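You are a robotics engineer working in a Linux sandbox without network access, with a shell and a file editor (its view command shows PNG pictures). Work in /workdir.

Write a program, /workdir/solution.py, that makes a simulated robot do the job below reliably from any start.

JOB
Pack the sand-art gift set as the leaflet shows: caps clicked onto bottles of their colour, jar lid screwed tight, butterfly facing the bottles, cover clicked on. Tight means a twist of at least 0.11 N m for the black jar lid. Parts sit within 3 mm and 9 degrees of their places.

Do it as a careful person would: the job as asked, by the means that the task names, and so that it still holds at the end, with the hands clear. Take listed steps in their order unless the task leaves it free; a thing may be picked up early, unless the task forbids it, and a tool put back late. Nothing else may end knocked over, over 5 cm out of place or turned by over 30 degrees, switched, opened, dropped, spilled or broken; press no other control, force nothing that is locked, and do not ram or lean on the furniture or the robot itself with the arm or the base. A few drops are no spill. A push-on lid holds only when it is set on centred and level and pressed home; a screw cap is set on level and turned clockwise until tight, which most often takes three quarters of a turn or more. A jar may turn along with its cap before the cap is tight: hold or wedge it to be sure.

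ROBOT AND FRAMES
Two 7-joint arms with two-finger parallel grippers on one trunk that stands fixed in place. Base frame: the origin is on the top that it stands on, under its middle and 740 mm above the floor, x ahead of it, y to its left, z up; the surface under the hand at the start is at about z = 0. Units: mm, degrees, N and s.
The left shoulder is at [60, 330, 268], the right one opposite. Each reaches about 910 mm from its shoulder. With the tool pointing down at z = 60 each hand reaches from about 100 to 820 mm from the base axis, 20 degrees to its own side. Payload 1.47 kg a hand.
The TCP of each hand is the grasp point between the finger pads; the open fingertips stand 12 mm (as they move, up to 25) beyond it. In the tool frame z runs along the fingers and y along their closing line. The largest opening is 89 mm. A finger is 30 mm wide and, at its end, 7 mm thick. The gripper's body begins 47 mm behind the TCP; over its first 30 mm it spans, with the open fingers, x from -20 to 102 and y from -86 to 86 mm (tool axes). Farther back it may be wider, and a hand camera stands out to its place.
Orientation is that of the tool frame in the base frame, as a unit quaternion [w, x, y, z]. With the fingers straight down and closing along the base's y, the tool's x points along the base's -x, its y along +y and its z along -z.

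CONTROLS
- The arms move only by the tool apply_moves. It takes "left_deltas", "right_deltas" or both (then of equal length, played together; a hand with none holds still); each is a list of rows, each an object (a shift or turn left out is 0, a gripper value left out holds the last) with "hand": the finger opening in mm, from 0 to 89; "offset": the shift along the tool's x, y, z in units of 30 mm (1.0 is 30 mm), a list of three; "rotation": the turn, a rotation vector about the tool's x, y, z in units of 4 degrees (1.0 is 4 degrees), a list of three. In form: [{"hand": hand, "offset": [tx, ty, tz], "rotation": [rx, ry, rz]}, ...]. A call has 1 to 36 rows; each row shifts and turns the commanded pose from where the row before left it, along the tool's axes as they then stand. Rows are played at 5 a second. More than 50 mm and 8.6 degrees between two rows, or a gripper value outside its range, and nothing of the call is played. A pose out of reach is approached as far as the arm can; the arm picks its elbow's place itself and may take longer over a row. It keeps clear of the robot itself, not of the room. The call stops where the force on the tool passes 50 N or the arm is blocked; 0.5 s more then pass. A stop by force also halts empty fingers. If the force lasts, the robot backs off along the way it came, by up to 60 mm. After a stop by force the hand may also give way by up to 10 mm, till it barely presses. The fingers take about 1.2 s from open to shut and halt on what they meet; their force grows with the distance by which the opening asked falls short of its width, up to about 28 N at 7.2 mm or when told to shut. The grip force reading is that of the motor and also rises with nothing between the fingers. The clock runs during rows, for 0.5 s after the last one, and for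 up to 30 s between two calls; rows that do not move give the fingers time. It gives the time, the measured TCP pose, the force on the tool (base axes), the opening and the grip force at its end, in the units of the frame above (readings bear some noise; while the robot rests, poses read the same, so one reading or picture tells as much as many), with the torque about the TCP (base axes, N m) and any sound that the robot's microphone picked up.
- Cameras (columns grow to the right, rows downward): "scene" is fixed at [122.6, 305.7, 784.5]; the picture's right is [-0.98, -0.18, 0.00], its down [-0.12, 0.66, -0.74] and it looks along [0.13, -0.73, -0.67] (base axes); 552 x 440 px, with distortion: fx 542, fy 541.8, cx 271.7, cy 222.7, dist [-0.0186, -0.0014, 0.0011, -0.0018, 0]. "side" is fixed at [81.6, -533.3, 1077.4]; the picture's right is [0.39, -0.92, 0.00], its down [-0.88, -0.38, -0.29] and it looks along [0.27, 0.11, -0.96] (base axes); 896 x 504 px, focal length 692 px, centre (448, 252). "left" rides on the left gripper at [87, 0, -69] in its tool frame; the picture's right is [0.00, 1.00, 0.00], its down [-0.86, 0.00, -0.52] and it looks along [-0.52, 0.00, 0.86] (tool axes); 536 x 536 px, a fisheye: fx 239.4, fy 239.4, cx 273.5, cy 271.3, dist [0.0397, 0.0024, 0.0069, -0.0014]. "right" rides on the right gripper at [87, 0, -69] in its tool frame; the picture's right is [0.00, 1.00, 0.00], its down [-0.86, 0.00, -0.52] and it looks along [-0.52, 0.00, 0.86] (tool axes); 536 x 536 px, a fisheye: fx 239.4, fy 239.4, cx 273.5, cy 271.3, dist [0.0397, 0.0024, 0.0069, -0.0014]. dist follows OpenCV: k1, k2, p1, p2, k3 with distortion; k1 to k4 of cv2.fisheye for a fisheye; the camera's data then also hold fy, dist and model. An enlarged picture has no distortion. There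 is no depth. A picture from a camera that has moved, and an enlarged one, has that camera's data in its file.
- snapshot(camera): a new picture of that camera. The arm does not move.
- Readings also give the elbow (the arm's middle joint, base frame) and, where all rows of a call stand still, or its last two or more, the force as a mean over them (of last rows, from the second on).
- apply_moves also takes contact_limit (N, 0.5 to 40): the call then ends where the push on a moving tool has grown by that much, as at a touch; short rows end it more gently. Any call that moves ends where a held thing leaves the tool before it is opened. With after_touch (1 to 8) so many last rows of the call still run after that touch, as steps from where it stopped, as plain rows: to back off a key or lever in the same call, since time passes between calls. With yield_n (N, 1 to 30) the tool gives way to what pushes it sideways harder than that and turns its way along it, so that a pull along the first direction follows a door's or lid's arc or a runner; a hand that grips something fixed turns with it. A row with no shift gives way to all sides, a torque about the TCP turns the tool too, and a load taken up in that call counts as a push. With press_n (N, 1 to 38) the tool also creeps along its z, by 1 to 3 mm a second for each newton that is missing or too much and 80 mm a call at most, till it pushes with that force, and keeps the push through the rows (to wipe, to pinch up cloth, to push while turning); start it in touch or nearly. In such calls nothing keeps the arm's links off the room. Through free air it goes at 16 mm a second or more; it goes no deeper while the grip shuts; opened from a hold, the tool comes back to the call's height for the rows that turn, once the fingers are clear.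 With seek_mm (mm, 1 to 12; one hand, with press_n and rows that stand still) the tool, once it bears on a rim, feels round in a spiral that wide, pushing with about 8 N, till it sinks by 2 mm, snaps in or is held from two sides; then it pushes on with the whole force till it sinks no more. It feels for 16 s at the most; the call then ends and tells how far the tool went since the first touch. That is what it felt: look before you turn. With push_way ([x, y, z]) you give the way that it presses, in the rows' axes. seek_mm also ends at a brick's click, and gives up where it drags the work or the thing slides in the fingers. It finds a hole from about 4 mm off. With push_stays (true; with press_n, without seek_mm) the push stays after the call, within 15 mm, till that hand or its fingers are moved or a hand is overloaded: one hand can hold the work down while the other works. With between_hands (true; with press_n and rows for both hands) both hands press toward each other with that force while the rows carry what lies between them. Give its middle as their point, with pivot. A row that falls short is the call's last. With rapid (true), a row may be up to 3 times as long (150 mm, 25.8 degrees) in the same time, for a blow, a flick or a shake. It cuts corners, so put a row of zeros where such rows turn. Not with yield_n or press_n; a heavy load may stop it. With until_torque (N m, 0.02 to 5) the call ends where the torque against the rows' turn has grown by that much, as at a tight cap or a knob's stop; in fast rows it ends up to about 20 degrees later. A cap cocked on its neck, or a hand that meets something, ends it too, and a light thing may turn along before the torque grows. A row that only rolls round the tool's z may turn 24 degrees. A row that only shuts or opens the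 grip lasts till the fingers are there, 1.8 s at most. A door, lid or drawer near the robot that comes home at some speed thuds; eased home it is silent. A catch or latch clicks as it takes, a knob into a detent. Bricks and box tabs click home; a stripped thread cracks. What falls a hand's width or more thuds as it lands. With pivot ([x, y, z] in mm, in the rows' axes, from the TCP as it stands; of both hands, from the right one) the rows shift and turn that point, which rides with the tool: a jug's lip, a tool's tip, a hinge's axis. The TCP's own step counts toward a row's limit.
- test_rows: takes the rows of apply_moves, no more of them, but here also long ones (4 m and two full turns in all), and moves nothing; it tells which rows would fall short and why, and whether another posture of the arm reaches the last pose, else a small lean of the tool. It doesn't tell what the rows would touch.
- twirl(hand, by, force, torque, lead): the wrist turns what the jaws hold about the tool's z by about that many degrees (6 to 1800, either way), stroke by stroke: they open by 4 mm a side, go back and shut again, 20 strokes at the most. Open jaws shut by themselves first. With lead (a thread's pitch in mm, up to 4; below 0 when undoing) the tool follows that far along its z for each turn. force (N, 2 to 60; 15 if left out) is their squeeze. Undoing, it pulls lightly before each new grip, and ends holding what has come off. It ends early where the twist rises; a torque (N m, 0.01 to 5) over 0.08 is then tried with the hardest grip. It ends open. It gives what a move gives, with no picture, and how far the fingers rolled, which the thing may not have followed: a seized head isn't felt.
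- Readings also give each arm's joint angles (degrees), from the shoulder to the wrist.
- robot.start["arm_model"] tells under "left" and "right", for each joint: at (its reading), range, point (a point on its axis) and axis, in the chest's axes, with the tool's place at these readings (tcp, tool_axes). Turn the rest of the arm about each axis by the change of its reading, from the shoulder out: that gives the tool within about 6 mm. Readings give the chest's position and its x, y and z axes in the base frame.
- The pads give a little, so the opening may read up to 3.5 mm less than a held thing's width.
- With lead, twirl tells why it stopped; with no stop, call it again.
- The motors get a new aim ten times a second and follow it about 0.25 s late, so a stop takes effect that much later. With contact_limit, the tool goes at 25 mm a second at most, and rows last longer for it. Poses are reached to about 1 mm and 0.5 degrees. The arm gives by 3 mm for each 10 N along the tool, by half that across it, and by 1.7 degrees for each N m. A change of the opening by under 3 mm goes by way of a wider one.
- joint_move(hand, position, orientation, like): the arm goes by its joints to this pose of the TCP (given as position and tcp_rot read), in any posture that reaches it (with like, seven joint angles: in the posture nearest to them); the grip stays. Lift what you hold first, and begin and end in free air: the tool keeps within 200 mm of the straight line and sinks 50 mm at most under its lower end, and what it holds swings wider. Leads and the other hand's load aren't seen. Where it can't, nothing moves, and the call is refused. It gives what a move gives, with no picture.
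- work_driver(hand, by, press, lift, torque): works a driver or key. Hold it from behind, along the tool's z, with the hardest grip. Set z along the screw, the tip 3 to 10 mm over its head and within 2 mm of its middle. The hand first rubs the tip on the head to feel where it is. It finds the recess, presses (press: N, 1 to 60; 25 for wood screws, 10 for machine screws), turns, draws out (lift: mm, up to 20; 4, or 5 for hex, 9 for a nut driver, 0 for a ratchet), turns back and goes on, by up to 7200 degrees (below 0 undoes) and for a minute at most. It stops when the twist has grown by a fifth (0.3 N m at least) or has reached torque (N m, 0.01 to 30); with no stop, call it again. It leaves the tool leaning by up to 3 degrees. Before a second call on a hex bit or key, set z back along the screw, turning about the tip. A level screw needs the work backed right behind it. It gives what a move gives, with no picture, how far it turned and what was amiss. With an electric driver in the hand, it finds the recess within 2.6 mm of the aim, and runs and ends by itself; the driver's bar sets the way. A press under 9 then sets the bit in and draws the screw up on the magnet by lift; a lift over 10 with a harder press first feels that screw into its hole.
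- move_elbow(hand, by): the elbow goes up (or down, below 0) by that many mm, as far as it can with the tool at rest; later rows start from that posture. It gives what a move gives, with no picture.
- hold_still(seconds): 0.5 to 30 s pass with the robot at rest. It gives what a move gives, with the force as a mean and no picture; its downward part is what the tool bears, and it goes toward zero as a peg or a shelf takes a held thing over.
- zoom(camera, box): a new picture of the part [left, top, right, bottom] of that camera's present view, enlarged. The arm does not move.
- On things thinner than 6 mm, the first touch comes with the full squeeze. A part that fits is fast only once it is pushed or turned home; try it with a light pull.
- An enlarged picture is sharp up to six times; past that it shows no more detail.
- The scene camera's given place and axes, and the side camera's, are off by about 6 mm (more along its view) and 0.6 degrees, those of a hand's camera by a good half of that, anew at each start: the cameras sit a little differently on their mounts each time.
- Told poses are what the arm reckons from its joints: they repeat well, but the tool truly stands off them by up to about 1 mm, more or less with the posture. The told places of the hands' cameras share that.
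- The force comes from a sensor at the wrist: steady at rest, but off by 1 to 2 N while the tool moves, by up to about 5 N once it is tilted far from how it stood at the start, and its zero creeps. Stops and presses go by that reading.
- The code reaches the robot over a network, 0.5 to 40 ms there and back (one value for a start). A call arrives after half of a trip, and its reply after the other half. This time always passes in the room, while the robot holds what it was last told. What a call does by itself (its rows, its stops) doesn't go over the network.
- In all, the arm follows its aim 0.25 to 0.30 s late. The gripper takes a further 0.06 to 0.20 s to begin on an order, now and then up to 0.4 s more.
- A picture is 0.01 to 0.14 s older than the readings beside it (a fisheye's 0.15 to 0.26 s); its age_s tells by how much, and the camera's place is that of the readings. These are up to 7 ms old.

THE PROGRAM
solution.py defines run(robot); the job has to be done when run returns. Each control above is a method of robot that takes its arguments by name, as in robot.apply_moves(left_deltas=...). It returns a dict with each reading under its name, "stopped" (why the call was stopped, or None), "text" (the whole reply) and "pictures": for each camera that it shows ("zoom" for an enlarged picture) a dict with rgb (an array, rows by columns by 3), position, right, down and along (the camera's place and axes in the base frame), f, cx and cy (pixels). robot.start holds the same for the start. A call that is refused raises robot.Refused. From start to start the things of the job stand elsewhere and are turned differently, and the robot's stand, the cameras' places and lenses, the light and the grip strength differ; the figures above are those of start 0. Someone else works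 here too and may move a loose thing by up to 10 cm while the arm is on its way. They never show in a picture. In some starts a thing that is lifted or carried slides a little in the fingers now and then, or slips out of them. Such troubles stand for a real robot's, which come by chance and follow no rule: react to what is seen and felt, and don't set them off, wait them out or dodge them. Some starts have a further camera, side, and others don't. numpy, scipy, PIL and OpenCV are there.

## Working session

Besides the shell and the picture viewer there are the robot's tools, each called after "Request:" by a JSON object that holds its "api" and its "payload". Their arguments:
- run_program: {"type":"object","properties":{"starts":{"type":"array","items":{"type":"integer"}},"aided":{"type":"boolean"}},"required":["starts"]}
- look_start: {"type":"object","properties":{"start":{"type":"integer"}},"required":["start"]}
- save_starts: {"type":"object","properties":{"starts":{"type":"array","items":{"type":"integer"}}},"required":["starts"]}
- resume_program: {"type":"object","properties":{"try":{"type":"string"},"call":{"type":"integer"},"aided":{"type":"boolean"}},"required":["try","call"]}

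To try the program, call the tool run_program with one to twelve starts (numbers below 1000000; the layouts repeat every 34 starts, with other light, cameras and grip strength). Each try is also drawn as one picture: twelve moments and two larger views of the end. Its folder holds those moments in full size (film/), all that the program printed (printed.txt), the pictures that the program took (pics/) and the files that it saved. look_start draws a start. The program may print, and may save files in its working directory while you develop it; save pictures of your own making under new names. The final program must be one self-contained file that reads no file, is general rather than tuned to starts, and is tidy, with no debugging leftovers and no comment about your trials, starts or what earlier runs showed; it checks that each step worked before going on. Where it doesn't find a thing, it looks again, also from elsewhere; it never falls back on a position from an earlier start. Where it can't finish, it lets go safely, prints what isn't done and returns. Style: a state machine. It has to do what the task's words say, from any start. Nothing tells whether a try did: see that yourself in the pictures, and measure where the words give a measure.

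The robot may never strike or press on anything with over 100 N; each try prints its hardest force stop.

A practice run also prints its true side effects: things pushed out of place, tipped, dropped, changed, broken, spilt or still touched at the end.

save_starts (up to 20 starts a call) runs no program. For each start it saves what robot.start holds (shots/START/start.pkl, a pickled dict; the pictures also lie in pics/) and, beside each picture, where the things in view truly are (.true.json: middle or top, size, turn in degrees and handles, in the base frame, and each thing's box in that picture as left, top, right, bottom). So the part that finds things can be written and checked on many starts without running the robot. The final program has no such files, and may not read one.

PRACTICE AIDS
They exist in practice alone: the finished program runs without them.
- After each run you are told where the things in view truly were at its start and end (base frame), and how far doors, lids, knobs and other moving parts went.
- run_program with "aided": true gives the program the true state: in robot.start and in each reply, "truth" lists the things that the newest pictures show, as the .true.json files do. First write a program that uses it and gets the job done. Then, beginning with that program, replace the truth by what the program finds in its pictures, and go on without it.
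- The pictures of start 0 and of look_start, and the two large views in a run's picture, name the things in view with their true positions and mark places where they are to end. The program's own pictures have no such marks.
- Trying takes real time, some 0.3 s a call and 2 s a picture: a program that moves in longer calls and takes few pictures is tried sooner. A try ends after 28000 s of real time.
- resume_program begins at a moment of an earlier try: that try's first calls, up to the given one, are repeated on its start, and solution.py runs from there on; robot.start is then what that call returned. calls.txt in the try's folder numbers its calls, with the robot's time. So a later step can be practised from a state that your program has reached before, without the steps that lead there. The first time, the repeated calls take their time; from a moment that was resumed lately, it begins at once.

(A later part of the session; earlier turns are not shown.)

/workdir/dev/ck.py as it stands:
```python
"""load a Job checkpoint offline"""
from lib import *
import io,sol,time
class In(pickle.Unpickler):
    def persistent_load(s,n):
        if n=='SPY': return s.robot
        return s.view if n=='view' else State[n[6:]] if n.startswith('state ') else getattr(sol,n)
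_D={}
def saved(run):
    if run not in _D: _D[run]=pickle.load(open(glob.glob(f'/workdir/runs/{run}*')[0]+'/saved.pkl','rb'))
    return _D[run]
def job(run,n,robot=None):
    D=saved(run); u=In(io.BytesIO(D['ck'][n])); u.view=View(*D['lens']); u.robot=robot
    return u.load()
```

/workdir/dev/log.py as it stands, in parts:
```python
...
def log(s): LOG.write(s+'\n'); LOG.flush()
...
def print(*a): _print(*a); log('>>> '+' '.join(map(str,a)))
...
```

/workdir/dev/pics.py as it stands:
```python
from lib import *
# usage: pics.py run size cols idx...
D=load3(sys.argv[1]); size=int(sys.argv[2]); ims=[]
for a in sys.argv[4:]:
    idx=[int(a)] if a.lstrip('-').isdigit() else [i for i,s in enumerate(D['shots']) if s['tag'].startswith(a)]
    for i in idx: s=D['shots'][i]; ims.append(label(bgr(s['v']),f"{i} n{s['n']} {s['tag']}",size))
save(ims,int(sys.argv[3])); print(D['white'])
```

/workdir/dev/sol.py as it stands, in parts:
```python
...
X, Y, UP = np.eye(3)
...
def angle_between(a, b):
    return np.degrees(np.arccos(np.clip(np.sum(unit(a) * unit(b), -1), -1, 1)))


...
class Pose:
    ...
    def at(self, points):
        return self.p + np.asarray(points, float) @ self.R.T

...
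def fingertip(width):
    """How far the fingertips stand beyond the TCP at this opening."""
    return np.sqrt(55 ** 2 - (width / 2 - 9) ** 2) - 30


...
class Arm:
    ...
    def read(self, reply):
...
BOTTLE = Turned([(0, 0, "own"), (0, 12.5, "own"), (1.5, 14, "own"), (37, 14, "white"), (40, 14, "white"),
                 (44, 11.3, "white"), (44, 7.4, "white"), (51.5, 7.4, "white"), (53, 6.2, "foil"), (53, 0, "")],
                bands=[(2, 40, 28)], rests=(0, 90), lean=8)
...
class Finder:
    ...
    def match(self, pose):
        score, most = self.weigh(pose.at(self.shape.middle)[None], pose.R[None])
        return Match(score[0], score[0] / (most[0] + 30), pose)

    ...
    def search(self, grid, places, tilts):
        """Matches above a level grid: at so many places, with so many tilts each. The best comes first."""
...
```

Request:
{"api": "run_program", "payload": {"starts": [213,210,220,221,222,232,234,237], "aided": true}}

```text
start 213: the program ran to its end; ended at 1382 s after 1091 calls; force stops 0; side effects: none; picture: runs/037_start213/film.png
truly, at the start (base frame, mm): red sand bottle middle [302.0, -88.0, 39.0], turned 170.0 degrees; yellow sand bottle middle [550.0, -453.0, 27.0], turned -28.0 degrees; green sand bottle middle [261.0, -314.0, 39.0], turned -166.0 degrees; blue sand bottle middle [487.0, -332.0, 39.0], turned 16.0 degrees; pink sand bottle middle [312.0, -344.0, 39.0], turned -107.0 degrees; glitter jar middle [167.0, -336.0, 21.0], turned -60.0 degrees; orange funnel middle [397.0, -358.0, 34.0], turned 39.0 degrees; stick tube middle [172.0, 72.0, 9.0], turned 89.0 degrees; teal brush middle [271.0, -175.0, 47.0], turned -90.0 degrees; butterfly card pack middle [271.0, 95.0, 51.0], turned -90.0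 degrees; red nozzle cap middle [176.0, -440.0, 13.0], turned -2.0 degrees; yellow nozzle cap middle [212.0, -402.0, 25.0], turned 9.0 degrees; green nozzle cap middle [166.0, -181.0, 13.0], turned 179.0 degrees; blue nozzle cap middle [176.0, -141.0, 13.0], turned -56.0 degrees; pink nozzle cap middle [188.0, -481.0, 13.0], turned 107.0 degrees; black jar lid middle [296.0, -467.0, 18.0], turned -57.0 degrees
truly, at the end (base frame, mm): red sand bottle middle [437.0, -85.0, 45.0], turned -165.0 degrees; yellow sand bottle middle [437.0, -123.0, 45.0], turned 172.0 degrees; green sand bottle middle [437.0, -161.0, 45.0], turned -75.0 degrees; blue sand bottle middle [437.0, -200.0, 45.0], turned 59.0 degrees; pink sand bottle middle [437.0, -238.0, 45.0], turned -30.0 degrees; glitter jar middle [377.0, -92.0, 39.0], turned -61.0 degrees; orange funnel middle [377.0, -153.0, 42.0], turned 107.0 degrees; stick tube middle [376.0, -200.0, 52.0], turned 153.0 degrees; teal brush middle [377.0, -241.0, 53.0], turned -50.0 degrees; butterfly card pack middle [474.0, -162.0, 57.0], turned -90.0 degrees; red nozzle cap middle [437.0, -85.0, 75.0], turned 67.0 degrees; yellow nozzle cap middle [437.0, -123.0, 75.0], turned 104.0 degrees; green nozzle cap middle [437.0, -161.0, 75.0], turned -135.0 degrees; blue nozzle cap middle [437.0, -200.0, 75.0], turned 165.0 degrees; pink nozzle cap middle [437.0, -238.0, 75.0], turned 58.0 degrees; black jar lid middle [377.0, -92.0, 58.0], turned -30.0 degrees
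The gift set is packed.

start 210: the program ran to its end; ended at 1115 s after 858 calls; force stops 0; side effects: none; picture: runs/037_start210/film.png
truly, at the start (base frame, mm): red sand bottle middle [175.0, -433.0, 14.0], turned 98.0 degrees; yellow sand bottle middle [383.0, -429.0, 39.0], turned -39.0 degrees; green sand bottle middle [421.0, -527.0, 39.0], turned -69.0 degrees; blue sand bottle middle [186.0, -243.0, 27.0], turned 112.0 degrees; pink sand bottle middle [168.0, -485.0, 14.0], turned -89.0 degrees; glitter jar middle [482.0, -500.0, 33.0], turned 164.0 degrees; orange funnel middle [181.0, -79.0, 22.0], turned 142.0 degrees; stick tube middle [208.0, -9.0, 46.0], turned -133.0 degrees; teal brush middle [271.0, -225.0, 47.0], turned -90.0 degrees; butterfly card pack middle [271.0, 45.0, 51.0], turned -90.0 degrees; red nozzle cap middle [283.0, -337.0, 25.0], turned 119.0 degrees; yellow nozzle cap middle [366.0, -350.0, 25.0], turned -63.0 degrees; green nozzle cap middle [258.0, -280.0, 25.0], turned -180.0 degrees; blue nozzle cap middle [170.0, -180.0, 13.0], turned -76.0 degrees; pink nozzle cap middle [476.0, -419.0, 25.0], turned -83.0 degrees; black jar lid middle [259.0, -427.0, 18.0], turned -122.0 degrees
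truly, at the end (base frame, mm): red sand bottle middle [436.0, -136.0, 45.0], turned 86.0 degrees; yellow sand bottle middle [436.0, -173.0, 45.0], turned 56.0 degrees; green sand bottle middle [435.0, -212.0, 45.0], turned 180.0 degrees; blue sand bottle middle [436.0, -251.0, 45.0], turned 122.0 degrees; pink sand bottle middle [436.0, -288.0, 45.0], turned -139.0 degrees; glitter jar middle [376.0, -141.0, 39.0], turned 144.0 degrees; orange funnel middle [376.0, -202.0, 42.0], turned 120.0 degrees; stick tube middle [376.0, -251.0, 52.0], turned -143.0 degrees; teal brush middle [376.0, -290.0, 53.0], turned -43.0 degrees; butterfly card pack middle [473.0, -212.0, 57.0], turned -90.0 degrees; red nozzle cap middle [436.0, -136.0, 75.0], turned 54.0 degrees; yellow nozzle cap middle [436.0, -173.0, 75.0], turned 108.0 degrees; green nozzle cap middle [436.0, -212.0, 75.0], turned -140.0 degrees; blue nozzle cap middle [436.0, -251.0, 75.0], turned -18.0 degrees; pink nozzle cap middle [436.0, -288.0, 75.0], turned 31.0 degrees; black jar lid middle [376.0, -141.0, 58.0], turned -127.0 degrees
CARRY, yellow bottle: the arm was stopped on its way
The gift set is packed.

start 220: the program ran to its end; ended at 971 s after 778 calls; force stops 0; side effects: none; picture: runs/037_start220/film.png
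truly, at the start (base frame, mm): red sand bottle middle [394.0, -489.0, 39.0], turned -8.0 degrees; yellow sand bottle middle [481.0, -525.0, 39.0], turned -146.0 degrees; green sand bottle middle [394.0, -422.0, 39.0], turned -112.0 degrees; blue sand bottle middle [231.0, -213.0, 39.0], turned -67.0 degrees; pink sand bottle middle [278.0, -278.0, 39.0], turned -105.0 degrees; glitter jar middle [473.0, -414.0, 33.0], turned -93.0 degrees; orange funnel middle [195.0, 60.0, 22.0], turned 71.0 degrees; stick tube middle [321.0, -436.0, 46.0], turned 161.0 degrees; teal brush middle [271.0, -225.0, 47.0], turned -90.0 degrees; butterfly card pack middle [271.0, 45.0, 51.0], turned -90.0 degrees; red nozzle cap middle [294.0, -521.0, 25.0], turned 8.0 degrees; yellow nozzle cap middle [281.0, -56.0, 25.0], turned 46.0 degrees; green nozzle cap middle [188.0, -437.0, 13.0], turned -29.0 degrees; blue nozzle cap middle [190.0, -379.0, 16.0], turned 77.0 degrees; pink nozzle cap middle [216.0, -306.0, 25.0], turned 166.0 degrees; black jar lid middle [549.0, -457.0, 6.0], turned -77.0 degrees
truly, at the end (base frame, mm): red sand bottle middle [437.0, -137.0, 45.0], turned -105.0 degrees; yellow sand bottle middle [437.0, -175.0, 45.0], turned 38.0 degrees; green sand bottle middle [436.0, -213.0, 45.0], turned 14.0 degrees; blue sand bottle middle [437.0, -251.0, 45.0], turned 9.0 degrees; pink sand bottle middle [437.0, -289.0, 45.0], turned -4.0 degrees; glitter jar middle [377.0, -142.0, 39.0], turned -36.0 degrees; orange funnel middle [376.0, -204.0, 42.0], turned 94.0 degrees; stick tube middle [376.0, -252.0, 52.0], turned -114.0 degrees; teal brush middle [377.0, -291.0, 53.0], turned -40.0 degrees; butterfly card pack middle [473.0, -212.0, 57.0], turned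 -90.0 degrees; red nozzle cap middle [437.0, -137.0, 75.0], turned 23.0 degrees; yellow nozzle cap middle [437.0, -175.0, 75.0], turned 73.0 degrees; green nozzle cap middle [436.0, -213.0, 75.0], turned 102.0 degrees; blue nozzle cap middle [437.0, -251.0, 75.0], turned -128.0 degrees; pink nozzle cap middle [437.0, -289.0, 75.0], turned -154.0 degrees; black jar lid middle [377.0, -142.0, 58.0], turned -87.0 degrees
The gift set is packed.

start 221: the program ran to its end; ended at 1177 s after 933 calls; force stops 0; side effects: none; picture: runs/037_start221/film.png
truly, at the start (base frame, mm): red sand bottle middle [163.0, -497.0, 14.0], turned -97.0 degrees; yellow sand bottle middle [281.0, -446.0, 39.0], turned -113.0 degrees; green sand bottle middle [321.0, -350.0, 39.0], turned -117.0 degrees; blue sand bottle middle [410.0, -507.0, 39.0], turned 95.0 degrees; pink sand bottle middle [311.0, -500.0, 39.0], turned 88.0 degrees; glitter jar middle [497.0, -378.0, 33.0], turned 54.0 degrees; orange funnel middle [184.0, 73.0, 14.0], turned 84.0 degrees; stick tube middle [167.0, -190.0, 34.0], turned 151.0 degrees; teal brush middle [271.0, -225.0, 47.0], turned -90.0 degrees; butterfly card pack middle [271.0, 45.0, 51.0], turned -90.0 degrees; red nozzle cap middle [332.0, -449.0, 25.0], turned -55.0 degrees; yellow nozzle cap middle [189.0, -414.0, 13.0], turned 146.0 degrees; green nozzle cap middle [303.0, -298.0, 25.0], turned -126.0 degrees; blue nozzle cap middle [353.0, -525.0, 25.0], turned -105.0 degrees; pink nozzle cap middle [430.0, -461.0, 25.0], turned 22.0 degrees; black jar lid middle [573.0, -488.0, 6.0], turned -1.0 degrees
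truly, at the end (base frame, mm): red sand bottle middle [437.0, -136.0, 45.0], turned 133.0 degrees; yellow sand bottle middle [438.0, -174.0, 45.0], turned -45.0 degrees; green sand bottle middle [438.0, -213.0, 45.0], turned -39.0 degrees; blue sand bottle middle [437.0, -250.0, 45.0], turned 92.0 degrees; pink sand bottle middle [438.0, -288.0, 45.0], turned 92.0 degrees; glitter jar middle [378.0, -142.0, 39.0], turned 123.0 degrees; orange funnel middle [376.0, -202.0, 42.0], turned 51.0 degrees; stick tube middle [377.0, -251.0, 52.0], turned -175.0 degrees; teal brush middle [378.0, -291.0, 53.0], turned -52.0 degrees; butterfly card pack middle [474.0, -212.0, 57.0], turned -90.0 degrees; red nozzle cap middle [437.0, -136.0, 75.0], turned 84.0 degrees; yellow nozzle cap middle [438.0, -174.0, 75.0], turned -119.0 degrees; green nozzle cap middle [438.0, -213.0, 75.0], turned -50.0 degrees; blue nozzle cap middle [437.0, -250.0, 75.0], turned -77.0 degrees; pink nozzle cap middle [438.0, -288.0, 75.0], turned 83.0 degrees; black jar lid middle [378.0, -142.0, 58.0], turned 131.0 degrees
APPROACH, red bottle: no free way for the arm
TAKE, red bottle: it slipped out of the fingers
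TAKE, red bottle: it slipped out of the fingers
The gift set is packed.

start 222: the program ran to its end; ended at 1072 s after 811 calls; force stops 0; side effects: none; picture: runs/037_start222/film.png
truly, at the start (base frame, mm): red sand bottle middle [229.0, -300.0, 39.0], turned 65.0 degrees; yellow sand bottle middle [435.0, -355.0, 39.0], turned -34.0 degrees; green sand bottle middle [465.0, -456.0, 39.0], turned -81.0 degrees; blue sand bottle middle [367.0, -514.0, 39.0], turned 34.0 degrees; pink sand bottle middle [180.0, -413.0, 27.0], turned -156.0 degrees; glitter jar middle [541.0, -482.0, 21.0], turned -173.0 degrees; orange funnel middle [193.0, -222.0, 14.0], turned -35.0 degrees; stick tube middle [376.0, -418.0, 46.0], turned -113.0 degrees; teal brush middle [271.0, -225.0, 47.0], turned -90.0 degrees; butterfly card pack middle [271.0, 45.0, 51.0], turned -90.0 degrees; red nozzle cap middle [163.0, -463.0, 13.0], turned 177.0 degrees; yellow nozzle cap middle [318.0, -75.0, 25.0], turned 117.0 degrees; green nozzle cap middle [250.0, -385.0, 25.0], turned 134.0 degrees; blue nozzle cap middle [184.0, -143.0, 13.0], turned 178.0 degrees; pink nozzle cap middle [182.0, -502.0, 13.0], turned 180.0 degrees; black jar lid middle [290.0, -509.0, 18.0], turned 46.0 degrees
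truly, at the end (base frame, mm): red sand bottle middle [437.0, -137.0, 45.0], turned 3.0 degrees; yellow sand bottle middle [437.0, -175.0, 45.0], turned 43.0 degrees; green sand bottle middle [437.0, -214.0, 45.0], turned 39.0 degrees; blue sand bottle middle [437.0, -252.0, 45.0], turned 22.0 degrees; pink sand bottle middle [437.0, -290.0, 45.0], turned -89.0 degrees; glitter jar middle [378.0, -142.0, 39.0], turned -171.0 degrees; orange funnel middle [377.0, -204.0, 42.0], turned -155.0 degrees; stick tube middle [378.0, -251.0, 52.0], turned 9.0 degrees; teal brush middle [378.0, -291.0, 53.0], turned -48.0 degrees; butterfly card pack middle [474.0, -212.0, 57.0], turned -90.0 degrees; red nozzle cap middle [437.0, -137.0, 75.0], turned -83.0 degrees; yellow nozzle cap middle [437.0, -175.0, 75.0], turned -141.0 degrees; green nozzle cap middle [437.0, -214.0, 75.0], turned -119.0 degrees; blue nozzle cap middle [437.0, -252.0, 75.0], turned -129.0 degrees; pink nozzle cap middle [437.0, -290.0, 75.0], turned 175.0 degrees; black jar lid middle [378.0, -142.0, 58.0], turned -141.0 degrees
APPROACH, blue bottle: no longer there
The gift set is packed.

start 232: the program ran to its end; ended at 206 s after 121 calls; force stops 0; side effects: none; picture: runs/037_start232/film.png
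truly, at the start (base frame, mm): red sand bottle middle [313.0, -450.0, 39.0], turned -85.0 degrees; yellow sand bottle middle [163.0, -339.0, 14.0], turned 90.0 degrees; green sand bottle middle [426.0, -523.0, 39.0], turned 105.0 degrees; blue sand bottle middle [488.0, -509.0, 39.0], turned 132.0 degrees; pink sand bottle middle [540.0, -469.0, 27.0], turned 132.0 degrees; glitter jar middle [316.0, -396.0, 33.0], turned 77.0 degrees; orange funnel middle [293.0, -292.0, 34.0], turned -3.0 degrees; stick tube middle [306.0, 0.0, 46.0], turned 163.0 degrees; teal brush middle [271.0, -225.0, 47.0], turned -90.0 degrees; butterfly card pack middle [271.0, 45.0, 51.0], turned -90.0 degrees; red nozzle cap middle [467.0, -431.0, 25.0], turned -130.0 degrees; yellow nozzle cap middle [186.0, -58.0, 11.0], turned -92.0 degrees; green nozzle cap middle [387.0, -368.0, 25.0], turned -64.0 degrees; blue nozzle cap middle [168.0, -265.0, 9.0], turned 103.0 degrees; pink nozzle cap middle [162.0, -391.0, 13.0], turned -98.0 degrees; black jar lid middle [383.0, -446.0, 18.0], turned 64.0 degrees
truly, at the end (base frame, mm): red sand bottle middle [436.0, -137.0, 45.0], turned -96.0 degrees; yellow sand bottle middle [439.0, -389.0, 26.0], turned -30.0 degrees; green sand bottle middle [426.0, -523.0, 39.0], turned 105.0 degrees; blue sand bottle middle [488.0, -509.0, 39.0], turned 132.0 degrees; pink sand bottle middle [540.0, -469.0, 27.0], turned 132.0 degrees; glitter jar middle [316.0, -396.0, 33.0], turned 77.0 degrees; orange funnel middle [293.0, -292.0, 34.0], turned -3.0 degrees; stick tube middle [306.0, 0.0, 46.0], turned 163.0 degrees; teal brush middle [271.0, -225.0, 47.0], turned -90.0 degrees; butterfly card pack middle [271.0, 45.0, 51.0], turned -90.0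 degrees; red nozzle cap middle [467.0, -431.0, 25.0], turned -130.0 degrees; yellow nozzle cap middle [186.0, -58.0, 11.0], turned -92.0 degrees; green nozzle cap middle [387.0, -368.0, 25.0], turned -64.0 degrees; blue nozzle cap middle [168.0, -265.0, 9.0], turned 103.0 degrees; pink nozzle cap middle [162.0, -391.0, 13.0], turned -98.0 degrees; black jar lid middle [383.0, -446.0, 18.0], turned 64.0 degrees
The yellow bottle has slid in the fingers.
CARRY, yellow bottle: no way to put the yellow bottle down
RECOVER, yellow bottle: no way to put the yellow bottle down
RECOVER, yellow bottle: no way to put the yellow bottle down
RECOVER, yellow bottle: no way to put the yellow bottle down
RECOVER, yellow bottle: no way to put the yellow bottle down
RECOVER, yellow bottle: no way to put the yellow bottle down
RECOVER, yellow bottle: no way to put the yellow bottle down
RECOVER, yellow bottle: no way to put the yellow bottle down
Not done: yellow bottle, green bottle, blue bottle, pink bottle, red cap, yellow cap, green cap, blue cap, pink cap, jar, lid, funnel, tube, brush, card, cover

start 234: the program ran to its end; ended at 1015 s after 812 calls; force stops 0; side effects: none; picture: runs/037_start234/film.png
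truly, at the start (base frame, mm): red sand bottle middle [279.0, -228.0, 39.0], turned -129.0 degrees; yellow sand bottle middle [548.0, -475.0, 27.0], turned 45.0 degrees; green sand bottle middle [317.0, -475.0, 39.0], turned -90.0 degrees; blue sand bottle middle [182.0, -258.0, 27.0], turned 133.0 degrees; pink sand bottle middle [270.0, -387.0, 39.0], turned -54.0 degrees; glitter jar middle [538.0, -405.0, 21.0], turned -150.0 degrees; orange funnel middle [216.0, -3.0, 34.0], turned 94.0 degrees; stick tube middle [196.0, -77.0, 34.0], turned -20.0 degrees; teal brush middle [271.0, -175.0, 47.0], turned -90.0 degrees; butterfly card pack middle [271.0, 95.0, 51.0], turned -90.0 degrees; red nozzle cap middle [366.0, -411.0, 25.0], turned 80.0 degrees; yellow nozzle cap middle [261.0, -274.0, 25.0], turned 17.0 degrees; green nozzle cap middle [450.0, -461.0, 25.0], turned 131.0 degrees; blue nozzle cap middle [366.0, -344.0, 25.0], turned 91.0 degrees; pink nozzle cap middle [226.0, -196.0, 25.0], turned 163.0 degrees; black jar lid middle [202.0, -407.0, 16.0], turned 41.0 degrees
truly, at the end (base frame, mm): red sand bottle middle [437.0, -87.0, 45.0], turned -123.0 degrees; yellow sand bottle middle [436.0, -124.0, 45.0], turned 45.0 degrees; green sand bottle middle [437.0, -162.0, 45.0], turned 128.0 degrees; blue sand bottle middle [437.0, -201.0, 45.0], turned 178.0 degrees; pink sand bottle middle [437.0, -239.0, 45.0], turned 11.0 degrees; glitter jar middle [377.0, -91.0, 39.0], turned 55.0 degrees; orange funnel middle [376.0, -153.0, 42.0], turned 144.0 degrees; stick tube middle [377.0, -201.0, 52.0], turned 15.0 degrees; teal brush middle [377.0, -241.0, 53.0], turned -49.0 degrees; butterfly card pack middle [473.0, -163.0, 57.0], turned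 -90.0 degrees; red nozzle cap middle [437.0, -87.0, 75.0], turned 156.0 degrees; yellow nozzle cap middle [436.0, -124.0, 75.0], turned 92.0 degrees; green nozzle cap middle [437.0, -162.0, 75.0], turned 127.0 degrees; blue nozzle cap middle [437.0, -201.0, 75.0], turned 170.0 degrees; pink nozzle cap middle [437.0, -239.0, 75.0], turned -156.0 degrees; black jar lid middle [377.0, -91.0, 58.0], turned 67.0 degrees
APPROACH, funnel: no longer there
The card has slid in the fingers.
The gift set is packed.

start 237: the program ran to its end; ended at 1513 s after 1170 calls; force stops 0; side effects: none; picture: runs/037_start237/film.png
truly, at the start (base frame, mm): red sand bottle middle [551.0, -439.0, 27.0], turned 94.0 degrees; yellow sand bottle middle [234.0, -501.0, 39.0], turned -42.0 degrees; green sand bottle middle [228.0, -265.0, 39.0], turned 152.0 degrees; blue sand bottle middle [268.0, -399.0, 39.0], turned -119.0 degrees; pink sand bottle middle [286.0, -275.0, 39.0], turned 143.0 degrees; glitter jar middle [415.0, -526.0, 33.0], turned -124.0 degrees; orange funnel middle [168.0, -111.0, 22.0], turned 72.0 degrees; stick tube middle [224.0, -368.0, 46.0], turned 76.0 degrees; teal brush middle [271.0, -225.0, 47.0], turned -90.0 degrees; butterfly card pack middle [271.0, 45.0, 51.0], turned -90.0 degrees; red nozzle cap middle [372.0, -376.0, 25.0], turned -94.0 degrees; yellow nozzle cap middle [224.0, -136.0, 25.0], turned 133.0 degrees; green nozzle cap middle [548.0, -509.0, 13.0], turned 167.0 degrees; blue nozzle cap middle [208.0, -185.0, 25.0], turned -29.0 degrees; pink nozzle cap middle [263.0, -446.0, 25.0], turned -77.0 degrees; black jar lid middle [201.0, -428.0, 16.0], turned -175.0 degrees
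truly, at the end (base frame, mm): red sand bottle middle [437.0, -136.0, 45.0], turned 57.0 degrees; yellow sand bottle middle [436.0, -174.0, 45.0], turned -177.0 degrees; green sand bottle middle [436.0, -212.0, 45.0], turned -150.0 degrees; blue sand bottle middle [436.0, -251.0, 45.0], turned -23.0 degrees; pink sand bottle middle [437.0, -288.0, 45.0], turned -125.0 degrees; glitter jar middle [377.0, -141.0, 39.0], turned 100.0 degrees; orange funnel middle [376.0, -202.0, 42.0], turned -155.0 degrees; stick tube middle [376.0, -251.0, 52.0], turned 167.0 degrees; teal brush middle [375.0, -291.0, 53.0], turned -51.0 degrees; butterfly card pack middle [473.0, -213.0, 57.0], turned -90.0 degrees; red nozzle cap middle [437.0, -136.0, 75.0], turned 32.0 degrees; yellow nozzle cap middle [436.0, -174.0, 75.0], turned -156.0 degrees; green nozzle cap middle [436.0, -212.0, 75.0], turned -23.0 degrees; blue nozzle cap middle [436.0, -251.0, 75.0], turned 36.0 degrees; pink nozzle cap middle [437.0, -288.0, 75.0], turned -34.0 degrees; black jar lid middle [377.0, -141.0, 58.0], turned 50.0 degrees
TAKE, green bottle: it slipped out of the fingers
TAKE, red cap: the fingers did not close on it
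INSPECT, pink cap: not where it was seen
INSERT, pink cap: it does not go in
CARRY, funnel: the arm was stopped on its way
INSERT, card: it does not go in
The card has slid in the fingers.
The gift set is packed.
```

```bash
cd /workdir/runs; ls -d 037*; echo == 232; grep -v -E '^    [a-z ]+ \[' 037_start232/log.txt | sed -n 20,60p | cut -c1-200; echo == 210; grep -B12 -A10 ">>> CARRY" 037_start210/log.txt | grep -v -E '^    [a-xz][a-z ]+ \[' | cut -c1-200
```

```text
037_start210
037_start213
037_start220
037_start221
037_start222
037_start232
037_start234
037_start237
== 232
  in hand err[-0.2  0.7  0.5] tilt 0/0 unmoved=0.85 share=0.85 x=[ 0.07  0.02  0.08 -0.12  0.05]
  seat share=0.97 x=[0.24 0.19]
  insert err[ 0.2  1.5 -0.2] tilt 0/0 short=0.20 force=[-0.2 -0.1  0.6] sounds=
[79 p20 t107 cpu21] RELEASE red bottle
[81 p20 t109 cpu21] CHECK red bottle
  refit err[ 0.2  1.2 -0.1] tilt 0/0 edges=0.87 paint=0.59 shift=[0.37 0.5  0.3 ]
  packed err[-0.2  0.7 -0.4] tilt 0/0 
[83 p21 t110 cpu21] CHOOSE red bottle
[83 p21 t110 cpu21] INSPECT yellow bottle
  inspect err[-0.3  0.2 -0.3] tilt 90/90 edges=0.93 paint=0.86
  settled err[-0.2  0.2 -0.2] tilt 90/90 
[89 p23 t119 cpu22] PLAN yellow bottle
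  plan move=c94 h9 w28 p110 t20/20 r48/22 lift40/40 open38 stage90[  17. -188.   26.] doubtful=red cap
  inspect red cap err[ 0.4  0.7 -0.1] tilt 0/0 edges=0.96 paint=0.95
  settled red cap err[ 0.4  0.7 -0.1] tilt 0/0 
  plan move=c97 h9 w28 p110 t20/20 r48/22 lift40/40 open38 stage90[  17. -188.   26.] doubtful=None
[96 p25 t147 cpu63] APPROACH yellow bottle
  refit err[-0.2 -0.2 -0.2] tilt 90/90 edges=0.92 paint=0.87 shift=[-0.01 -0.32  0.03]
  gone shares={'blue cap': 0.71, 'pink cap': 0.85, 'jar': 0.0, 'funnel': 0.57, 'brush': 0.01}
[102 p27 t173 cpu63] TAKE yellow bottle
  grasp err[-0.2 -0.2 -0.2] tilt 90/90 width=27.20 wanted=28 force=[0.  0.1 0. ]
[109 p27 t182 cpu63] CARRY yellow bottle
  in hand err[1.9 3.6 8.3] tilt 90/124 unmoved=0.46 share=0.91 x=[-4.95 -0.07  0.11  0.9  -0.01]
>>> The yellow bottle has slid in the fingers.
>>> CARRY, yellow bottle: no way to put the yellow bottle down
[113 p28 t186 cpu64] RECOVER yellow bottle
>>> RECOVER, yellow bottle: no way to put the yellow bottle down
[114 p28 t188 cpu64] RECOVER yellow bottle
>>> RECOVER, yellow bottle: no way to put the yellow bottle down
[115 p28 t191 cpu64] RECOVER yellow bottle
>>> RECOVER, yellow bottle: no way to put the yellow bottle down
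[115 p28 t191 cpu64] RECOVER yellow bottle
>>> RECOVER, yellow bottle: no way to put the yellow bottle down
[115 p28 t191 cpu64] RECOVER yellow bottle
>>> RECOVER, yellow bottle: no way to put the yellow bottle down
[115 p28 t191 cpu65] RECOVER yellow bottle
>>> RECOVER, yellow bottle: no way to put the yellow bottle down
[115 p28 t191 cpu65] RECOVER yellow bottle
>>> RECOVER, yellow bottle: no way to put the yellow bottle down
[115 p28 t191 cpu65] FINISH yellow bottle
>>> Not done: yellow bottle, green bottle, blue bottle, pink bottle, red cap, yellow cap, green cap, blue cap, pink cap, jar, lid, funnel, tube, brush, card, cover
== 210
[120 p28 t189 cpu55] INSPECT yellow bottle
  inspect err[ 0.3 -0.4  0.3] tilt 0/0 edges=0.78 paint=0.89
  settled err[ 0.2 -0.4  0.1] tilt 0/0 
[127 p30 t198 cpu56] PLAN yellow bottle
  plan move=c34 h5 w28 p0 t0/0 r7/8 lift50/60 open38 seat doubtful=None
[127 p30 t198 cpu56] APPROACH yellow bottle
  refit err[-0.2 -0.3  0.1] tilt 0/0 edges=0.77 paint=0.47 shift=[-0.39  0.18 -0.  ]
  gone shares={'green bottle': 0.61, 'red cap': 0.85, 'yellow cap': 0.88, 'green cap': 0.0, 'pink cap': 0.9, 'jar': 0.21, 'lid': 0.44}
[133 p32 t204 cpu57] TAKE yellow bottle
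  grasp err[-0.2 -0.3  0.1] tilt 0/0 width=27.60 wanted=28 force=[ 0.1 -0.1  0.3]
[140 p32 t214 cpu57] CARRY yellow bottle
    !! joint_move stopped: stopped (right hand): the held thing left the tool; the commanded pose is now the measured one
>>> CARRY, yellow bottle: the arm was stopped on its way
[141 p32 t216 cpu57] RECOVER yellow bottle
[142 p32 t218 cpu57] SURVEY yellow bottle
    yellow bottle [ 20. -70.  47.] err[-0.6 -3.5  1.4] tilt 70/60
    yellow cap [ -50. -137.   25.] err[ 0.1 -0.5 -0.1] tilt 0/0
```

```bash
cd /workdir/runs; echo == 221; grep -v -E '^    [a-qs-z][a-z ]+ \[|^    red cap|CHOOSE|settled|gone' 037_start221/log.txt | sed -n 5,75p | cut -c1-200
```

```text
== 221
[27 p7 t35 cpu1] SURVEY 
    red bottle [-252. -284.   15.] err[1.2 1.6 0.4] tilt 88/90
[49 p14 t58 cpu18] INSPECT red bottle
  inspect err[ 0.6  0.4 -0.8] tilt 89/90 edges=0.82 paint=0.92
[58 p16 t87 cpu20] PLAN red bottle
  plan move=c374 h53 w28 p20 t71/20 r248/10 lift40/50 open38 seat doubtful=None
[58 p16 t87 cpu25] APPROACH red bottle
>>> APPROACH, red bottle: no free way for the arm
[59 p16 t95 cpu27] RECOVER red bottle
[60 p16 t100 cpu27] SURVEY red bottle
    red bottle [-254. -284.   15.] err[-0.6  1.7  0.8] tilt 88/90
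[83 p23 t126 cpu42] INSPECT red bottle
  inspect err[ 0.5  0.6 -0.6] tilt 89/90 edges=0.86 paint=0.92
[92 p25 t153 cpu44] PLAN red bottle
  plan move=c148 h51 w28 p110 t25/20 r43/19 lift40/40 open38 stage90[ -43. -203.   26.] doubtful=None
[92 p25 t153 cpu49] APPROACH red bottle
  refit err[ 0.3 -0.2 -0.2] tilt 90/90 edges=0.87 paint=0.89 shift=[-0.3  -0.79  0.02]
[98 p27 t165 cpu49] TAKE red bottle
  grasp err[ 0.3 -0.2 -0.2] tilt 90/90 width=27.50 wanted=28 force=[ 0.  -0.2  0. ]
[105 p27 t174 cpu49] CARRY red bottle
  in hand err[0.8 1.9 0. ] tilt 90/90 unmoved=0.96 share=0.97 x=[ 0.12  0.31  0.33 -0.34 -0.1 ]
[109 p28 t179 cpu50] SET_DOWN red bottle
[112 p28 t184 cpu50] RELEASE red bottle
[114 p28 t186 cpu50] INSPECT red bottle
  inspect err[ 1.3  1.1 -0. ] tilt 90/90 edges=0.87 paint=0.91
[120 p30 t193 cpu51] PLAN red bottle
  plan move=c125 h28 w28 p40 t50/40 r24/16 lift40/50 open38 seat doubtful=None
[120 p30 t193 cpu52] APPROACH red bottle
  refit err[0.4 1.7 0. ] tilt 90/90 edges=0.99 paint=0.93 shift=[-0.88  0.55 -0.03]
[126 p32 t202 cpu52] TAKE red bottle
  grasp err[0.4 0.7 0. ] tilt 90/90 width=27.50 wanted=28 force=[-0.4  0.  -0.1]
>>> TAKE, red bottle: it slipped out of the fingers
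[133 p32 t211 cpu52] RECOVER red bottle
    !! apply_moves stopped: stopped in row 1 (right hand): the held thing left the tool; the commanded pose is now the measured one
[134 p32 t212 cpu52] SURVEY red bottle
    red bottle [ -28. -176.   26.] err[ 1.5  1.7 -0. ] tilt 90/90
[156 p39 t233 cpu67] INSPECT red bottle
  inspect err[ 1.   1.4 -0.3] tilt 90/90 edges=0.90 paint=0.90
[163 p41 t255 cpu68] PLAN red bottle
  plan move=c134 h28 w28 p40 t50/40 r33/16 lift40/50 open38 seat doubtful=None
[163 p41 t255 cpu69] APPROACH red bottle
  refit err[ 0.2  2.  -0.2] tilt 90/90 edges=0.99 paint=0.93 shift=[-0.85  0.61 -0.01]
[169 p43 t265 cpu70] TAKE red bottle
  grasp err[ 1.2  1.  -0.2] tilt 90/90 width=27.50 wanted=28 force=[-0.5  0.1 -0.1]
>>> TAKE, red bottle: it slipped out of the fingers
[176 p43 t274 cpu70] RECOVER red bottle
    !! apply_moves stopped: stopped in row 1 (right hand): the held thing left the tool; the commanded pose is now the measured one
[177 p43 t275 cpu70] SURVEY red bottle
    red bottle [ -27. -176.   27.] err[1.1 1.6 0.4] tilt 90/90
[199 p50 t294 cpu85] INSPECT red bottle
  inspect err[ 0.4  1.2 -0.5] tilt 90/90 edges=0.86 paint=0.94
[205 p52 t315 cpu87] PLAN red bottle
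  plan move=c144 h32 w28 p60 t30/60 r14/38 lift40/50 open38 seat doubtful=None
[205 p52 t315 cpu89] APPROACH red bottle
  refit err[ 0.8  1.3 -0.3] tilt 90/90 edges=0.93 paint=0.75 shift=[ 0.4   0.02 -0.  ]
[209 p53 t322 cpu89] TAKE red bottle
  grasp err[ 0.8  1.3 -0.3] tilt 90/90 width=27.50 wanted=28 force=[-0.2 -0.1 -0.1]
[216 p53 t331 cpu89] CARRY red bottle
  in hand err[0.1 0.5 0.4] tilt 0/1 unmoved=0.76 share=0.76 x=[0.27 0.11 0.59 0.46 0.14]
[220 p54 t336 cpu89] INSERT red bottle
  in hand err[ 0.2  0.6 -0. ] tilt 0/1 unmoved=0.77 share=0.77 x=[0.34 0.14 0.53 0.33 0.22]
  seat share=1.00 x=[ 0.33 -0.24]
  insert err[ 0.6  1.  -0.3] tilt 0/1 short=0.34 force=[-0.2 -0.3  1.2] sounds=
[229 p55 t346 cpu90] RELEASE red bottle
[231 p55 t348 cpu90] CHECK red bottle
  refit err[0.5 1.2 0.1] tilt 0/0 edges=0.77 paint=0.59 shift=[ 0.19 -0.46  0.69]
  packed err[ 0.3  1.7 -0.6] tilt 0/0 
[233 p56 t349 cpu90] INSPECT yellow bottle
  inspect err[ 1.3  0.5 -1.1] tilt 0/0 edges=0.85 paint=0.89
[240 p58 t357 cpu91] PLAN yellow bottle
  plan move=c41 h5 w28 p0 t0/0 r14/8 lift50/60 open38 seat doubtful=None
```

```bash
cd /workdir/runs; ls -ld --time-style=+%H:%M 037*/log.txt | awk '{print $6,$7}'; cd ../dev; python3 pics.py 037_start232 500 3 25 26 27; cat > t14.py <<'E'
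from ck import *
import re
for run in sorted(glob.glob('/workdir/runs/03[67]_*')):
    run=run.split('/')[-1]; L=open(f'/workdir/runs/{run}/log.txt').read().split('\n')
    for i,l in enumerate(L):
        m=re.match(r'\[(\d+) .*\] TAKE (.*)',l)
        if not m: continue
        ns=sorted(saved(run)['ck']); n=int(m[1])
        nxt=' '.join(x.strip() for x in L[i+1:i+5] if not x.startswith('['))
        J=job(run,n)
        if J.move is None or J.move.take is None: continue
        h=J.move.hold; tip=fingertip(h.width); sh=J.part.shape
        trouble='>>>' in nxt or '!!' in nxt
        sw=re.search(r'in hand err(\[.*?\]) tilt (\S+) unmoved=(\S+) share=(\S+) x=(\[.*?\])',nxt)
        if (sh is BOTTLE and J.part.pose.tilt>45) or trouble and 'refused' not in nxt:
            zs=np.arange(0,sh.height,.5); x,_,z=h.pose.at(zs[:,None]*UP).T; ins=np.minimum(15-abs(x),tip-z); held=zs[(ins>0)&(z>tip-38)]
            print(run[-3:],n,m[2],f"t{J.part.pose.tilt:.0f} h{h.cost:.0f} w{h.width} p{angle_between(h.pose.axis,-UP):.0f} held z{held.min() if len(held) else -1}-{held.max() if len(held) else -1} inset{ins.max():.0f}", 'seat' if J.move.seats else 'stage', sw and (sw[2],sw[3],sw[4],sw[5]), re.findall(r'>>> (?:\w+, [a-z ]+: )?([a-z A-Z]{30})',nxt+' '*30)[:1],re.findall(r'width=(\S+)',nxt))
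    import ck; ck._D.clear()
E
python3 t14.py
```

```text
22:04 037_start210/log.txt
22:12 037_start213/log.txt
22:00 037_start220/log.txt
22:05 037_start221/log.txt
22:03 037_start222/log.txt
21:36 037_start232/log.txt
22:02 037_start234/log.txt
22:16 037_start237/log.txt
[129.11 130.89 124.27]
170 136 yellow bottle t90 h38 w28 p90 held z0.0-10.5 inset6 stage ('90/90', '0.78', '0.79', '[ 0.48  0.71  0.08  0.93 -0.  ]') [] ['28.10']
170 165 yellow bottle t90 h29 w28 p50 held z29.5-52.0 inset8 seat ('0/0', '0.90', '0.90', '[0.98 0.05 0.17 0.13 0.13]') [] ['27.70']
179 131 green bottle t0 h11 w28 p10 held z22.5-52.5 inset15 seat ('0/0', '0.51', '0.94', '[11.02 -0.11 -0.01 -0.01 -0.34]') ['The green bottle has slid in t'] ['27.50']
179 412 pink cap t0 h150 w6.5 p70 held z15.5-24.5 inset4 stage None ['the fingers did not close on i'] ['0.00']
179 458 pink cap t0 h35 w22.0 p15 held z-1--1 inset-0 stage None ['the arm met something on its w'] ['21.60']
180 64 red bottle t90 h49 w53.0 p90 held z0.0-52.5 inset3 stage ('90/90', '0.88', '0.91', '[ 1.63 -0.13  0.12 -0.18  0.08]') [] ['52.80']
180 92 red bottle t90 h23 w28 p60 held z26.0-52.5 inset9 seat ('0/1', '0.82', '0.84', '[0.95 0.53 0.31 1.34 0.15]') [] ['27.60']
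181 225 pink bottle t90 h1 w55.0 p90 held z-1--1 inset0 stage ('90/90', '0.79', '0.82', '[-0.4   0.04 -0.7  -2.93  0.01]') [] ['55.20']
181 253 pink bottle t90 h28 w28 p40 held z30.0-52.5 inset9 seat ('0/1', '0.95', '0.95', '[ 0.19 -0.78 -0.7   0.48  0.44]') [] ['27.60']
184 204 blue bottle t90 h1 w28 p110 held z7.5-38.5 inset8 stage ('90/90', '1.00', '1.00', '[-0.68 -0.03  0.07  0.08  0.02]') [] ['27.20']
184 235 blue bottle t90 h28 w28 p40 held z30.0-52.5 inset9 seat ('0/0', '0.96', '0.96', '[-0.36 -0.18  0.07 -0.14 -0.07]') [] ['27.50']
202 102 yellow bottle t90 h4 w55.0 p81 held z26.0-52.5 inset4 stage ('90/90', '0.91', '0.93', '[ 0.02 -0.01  0.07 -2.28  0.06]') [] ['54.80']
202 132 yellow bottle t90 h29 w28 p50 held z29.5-52.0 inset8 seat ('0/0', '0.92', '0.92', '[ 1.18 -0.16  0.04 -0.66  0.2 ]') [] ['27.60']
210 69 red bottle t90 h1 w28 p110 held z7.5-38.5 inset8 stage ('90/90', '0.91', '0.94', '[ 0.42  0.08 -0.22  1.05 -0.01]') [] ['27.60']
210 96 red bottle t90 h23 w28 p60 held z26.0-52.5 inset9 seat ('0/0', '0.78', '0.78', '[-0.16  0.81 -0.19  0.34 -0.02]') [] ['27.30']
210 133 yellow bottle t0 h5 w28 p0 held z20.5-52.5 inset15 seat None ['the arm was stopped on its way'] ['27.60']
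210 177 yellow bottle t59 h27 w28 p30 held z29.0-51.5 inset7 seat ('0/0', '0.92', '0.92', '[ 0.   -0.1  -0.15 -0.55 -0.02]') [] ['27.30']
210 285 pink bottle t90 h45 w28 p110 held z15.5-30.0 inset4 stage ('90/90', '0.93', '0.93', '[-0.17 -0.05 -0.27  0.74 -0.01]') [] ['28.10']
210 313 pink bottle t90 h28 w28 p40 held z30.0-52.5 inset9 seat ('0/1', '0.90', '0.90', '[-0.32 -0.48 -0.08  0.19 -0.22]') [] ['27.30']
221 98 red bottle t90 h51 w28 p110 held z33.5-48.0 inset4 stage ('90/90', '0.96', '0.97', '[ 0.12  0.31  0.33 -0.34 -0.1 ]') [] ['27.50']
221 126 red bottle t90 h28 w28 p40 held z30.0-52.5 inset9 seat None ['it slipped out of the fingers '] ['27.50']
221 169 red bottle t90 h28 w28 p40 held z30.0-52.5 inset9 seat None ['it slipped out of the fingers '] ['27.50']
221 209 red bottle t90 h32 w28 p60 held z28.5-50.5 inset7 seat ('0/1', '0.76', '0.76', '[0.27 0.11 0.59 0.46 0.14]') [] ['27.50']
232 102 yellow bottle t90 h9 w28 p110 held z0.0-23.5 inset8 stage ('90/124', '0.46', '0.91', '[-4.95 -0.07  0.11  0.9  -0.01]') ['The yellow bottle has slid in '] ['27.20']
234 733 card t0 h5 w12.0 p10 held z54.0-76.5 inset13 seat ('0/0', '0.78', '0.94', '[ 5.34 -0.58  0.16 -0.78  0.03]') ['The card has slid in the finge'] ['12.00']
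237 133 green bottle t0 h11 w28 p10 held z22.5-52.5 inset15 seat None ['it slipped out of the fingers '] ['27.50']
237 284 red cap t0 h9 w22 p0 held z2.0-24.5 inset15 seat None ['the fingers did not close on i'] ['0.00']
237 860 funnel t0 h4 w40 p0 held z25.0-43.5 inset15 seat None ['the arm was stopped on its way'] ['39.60']
```

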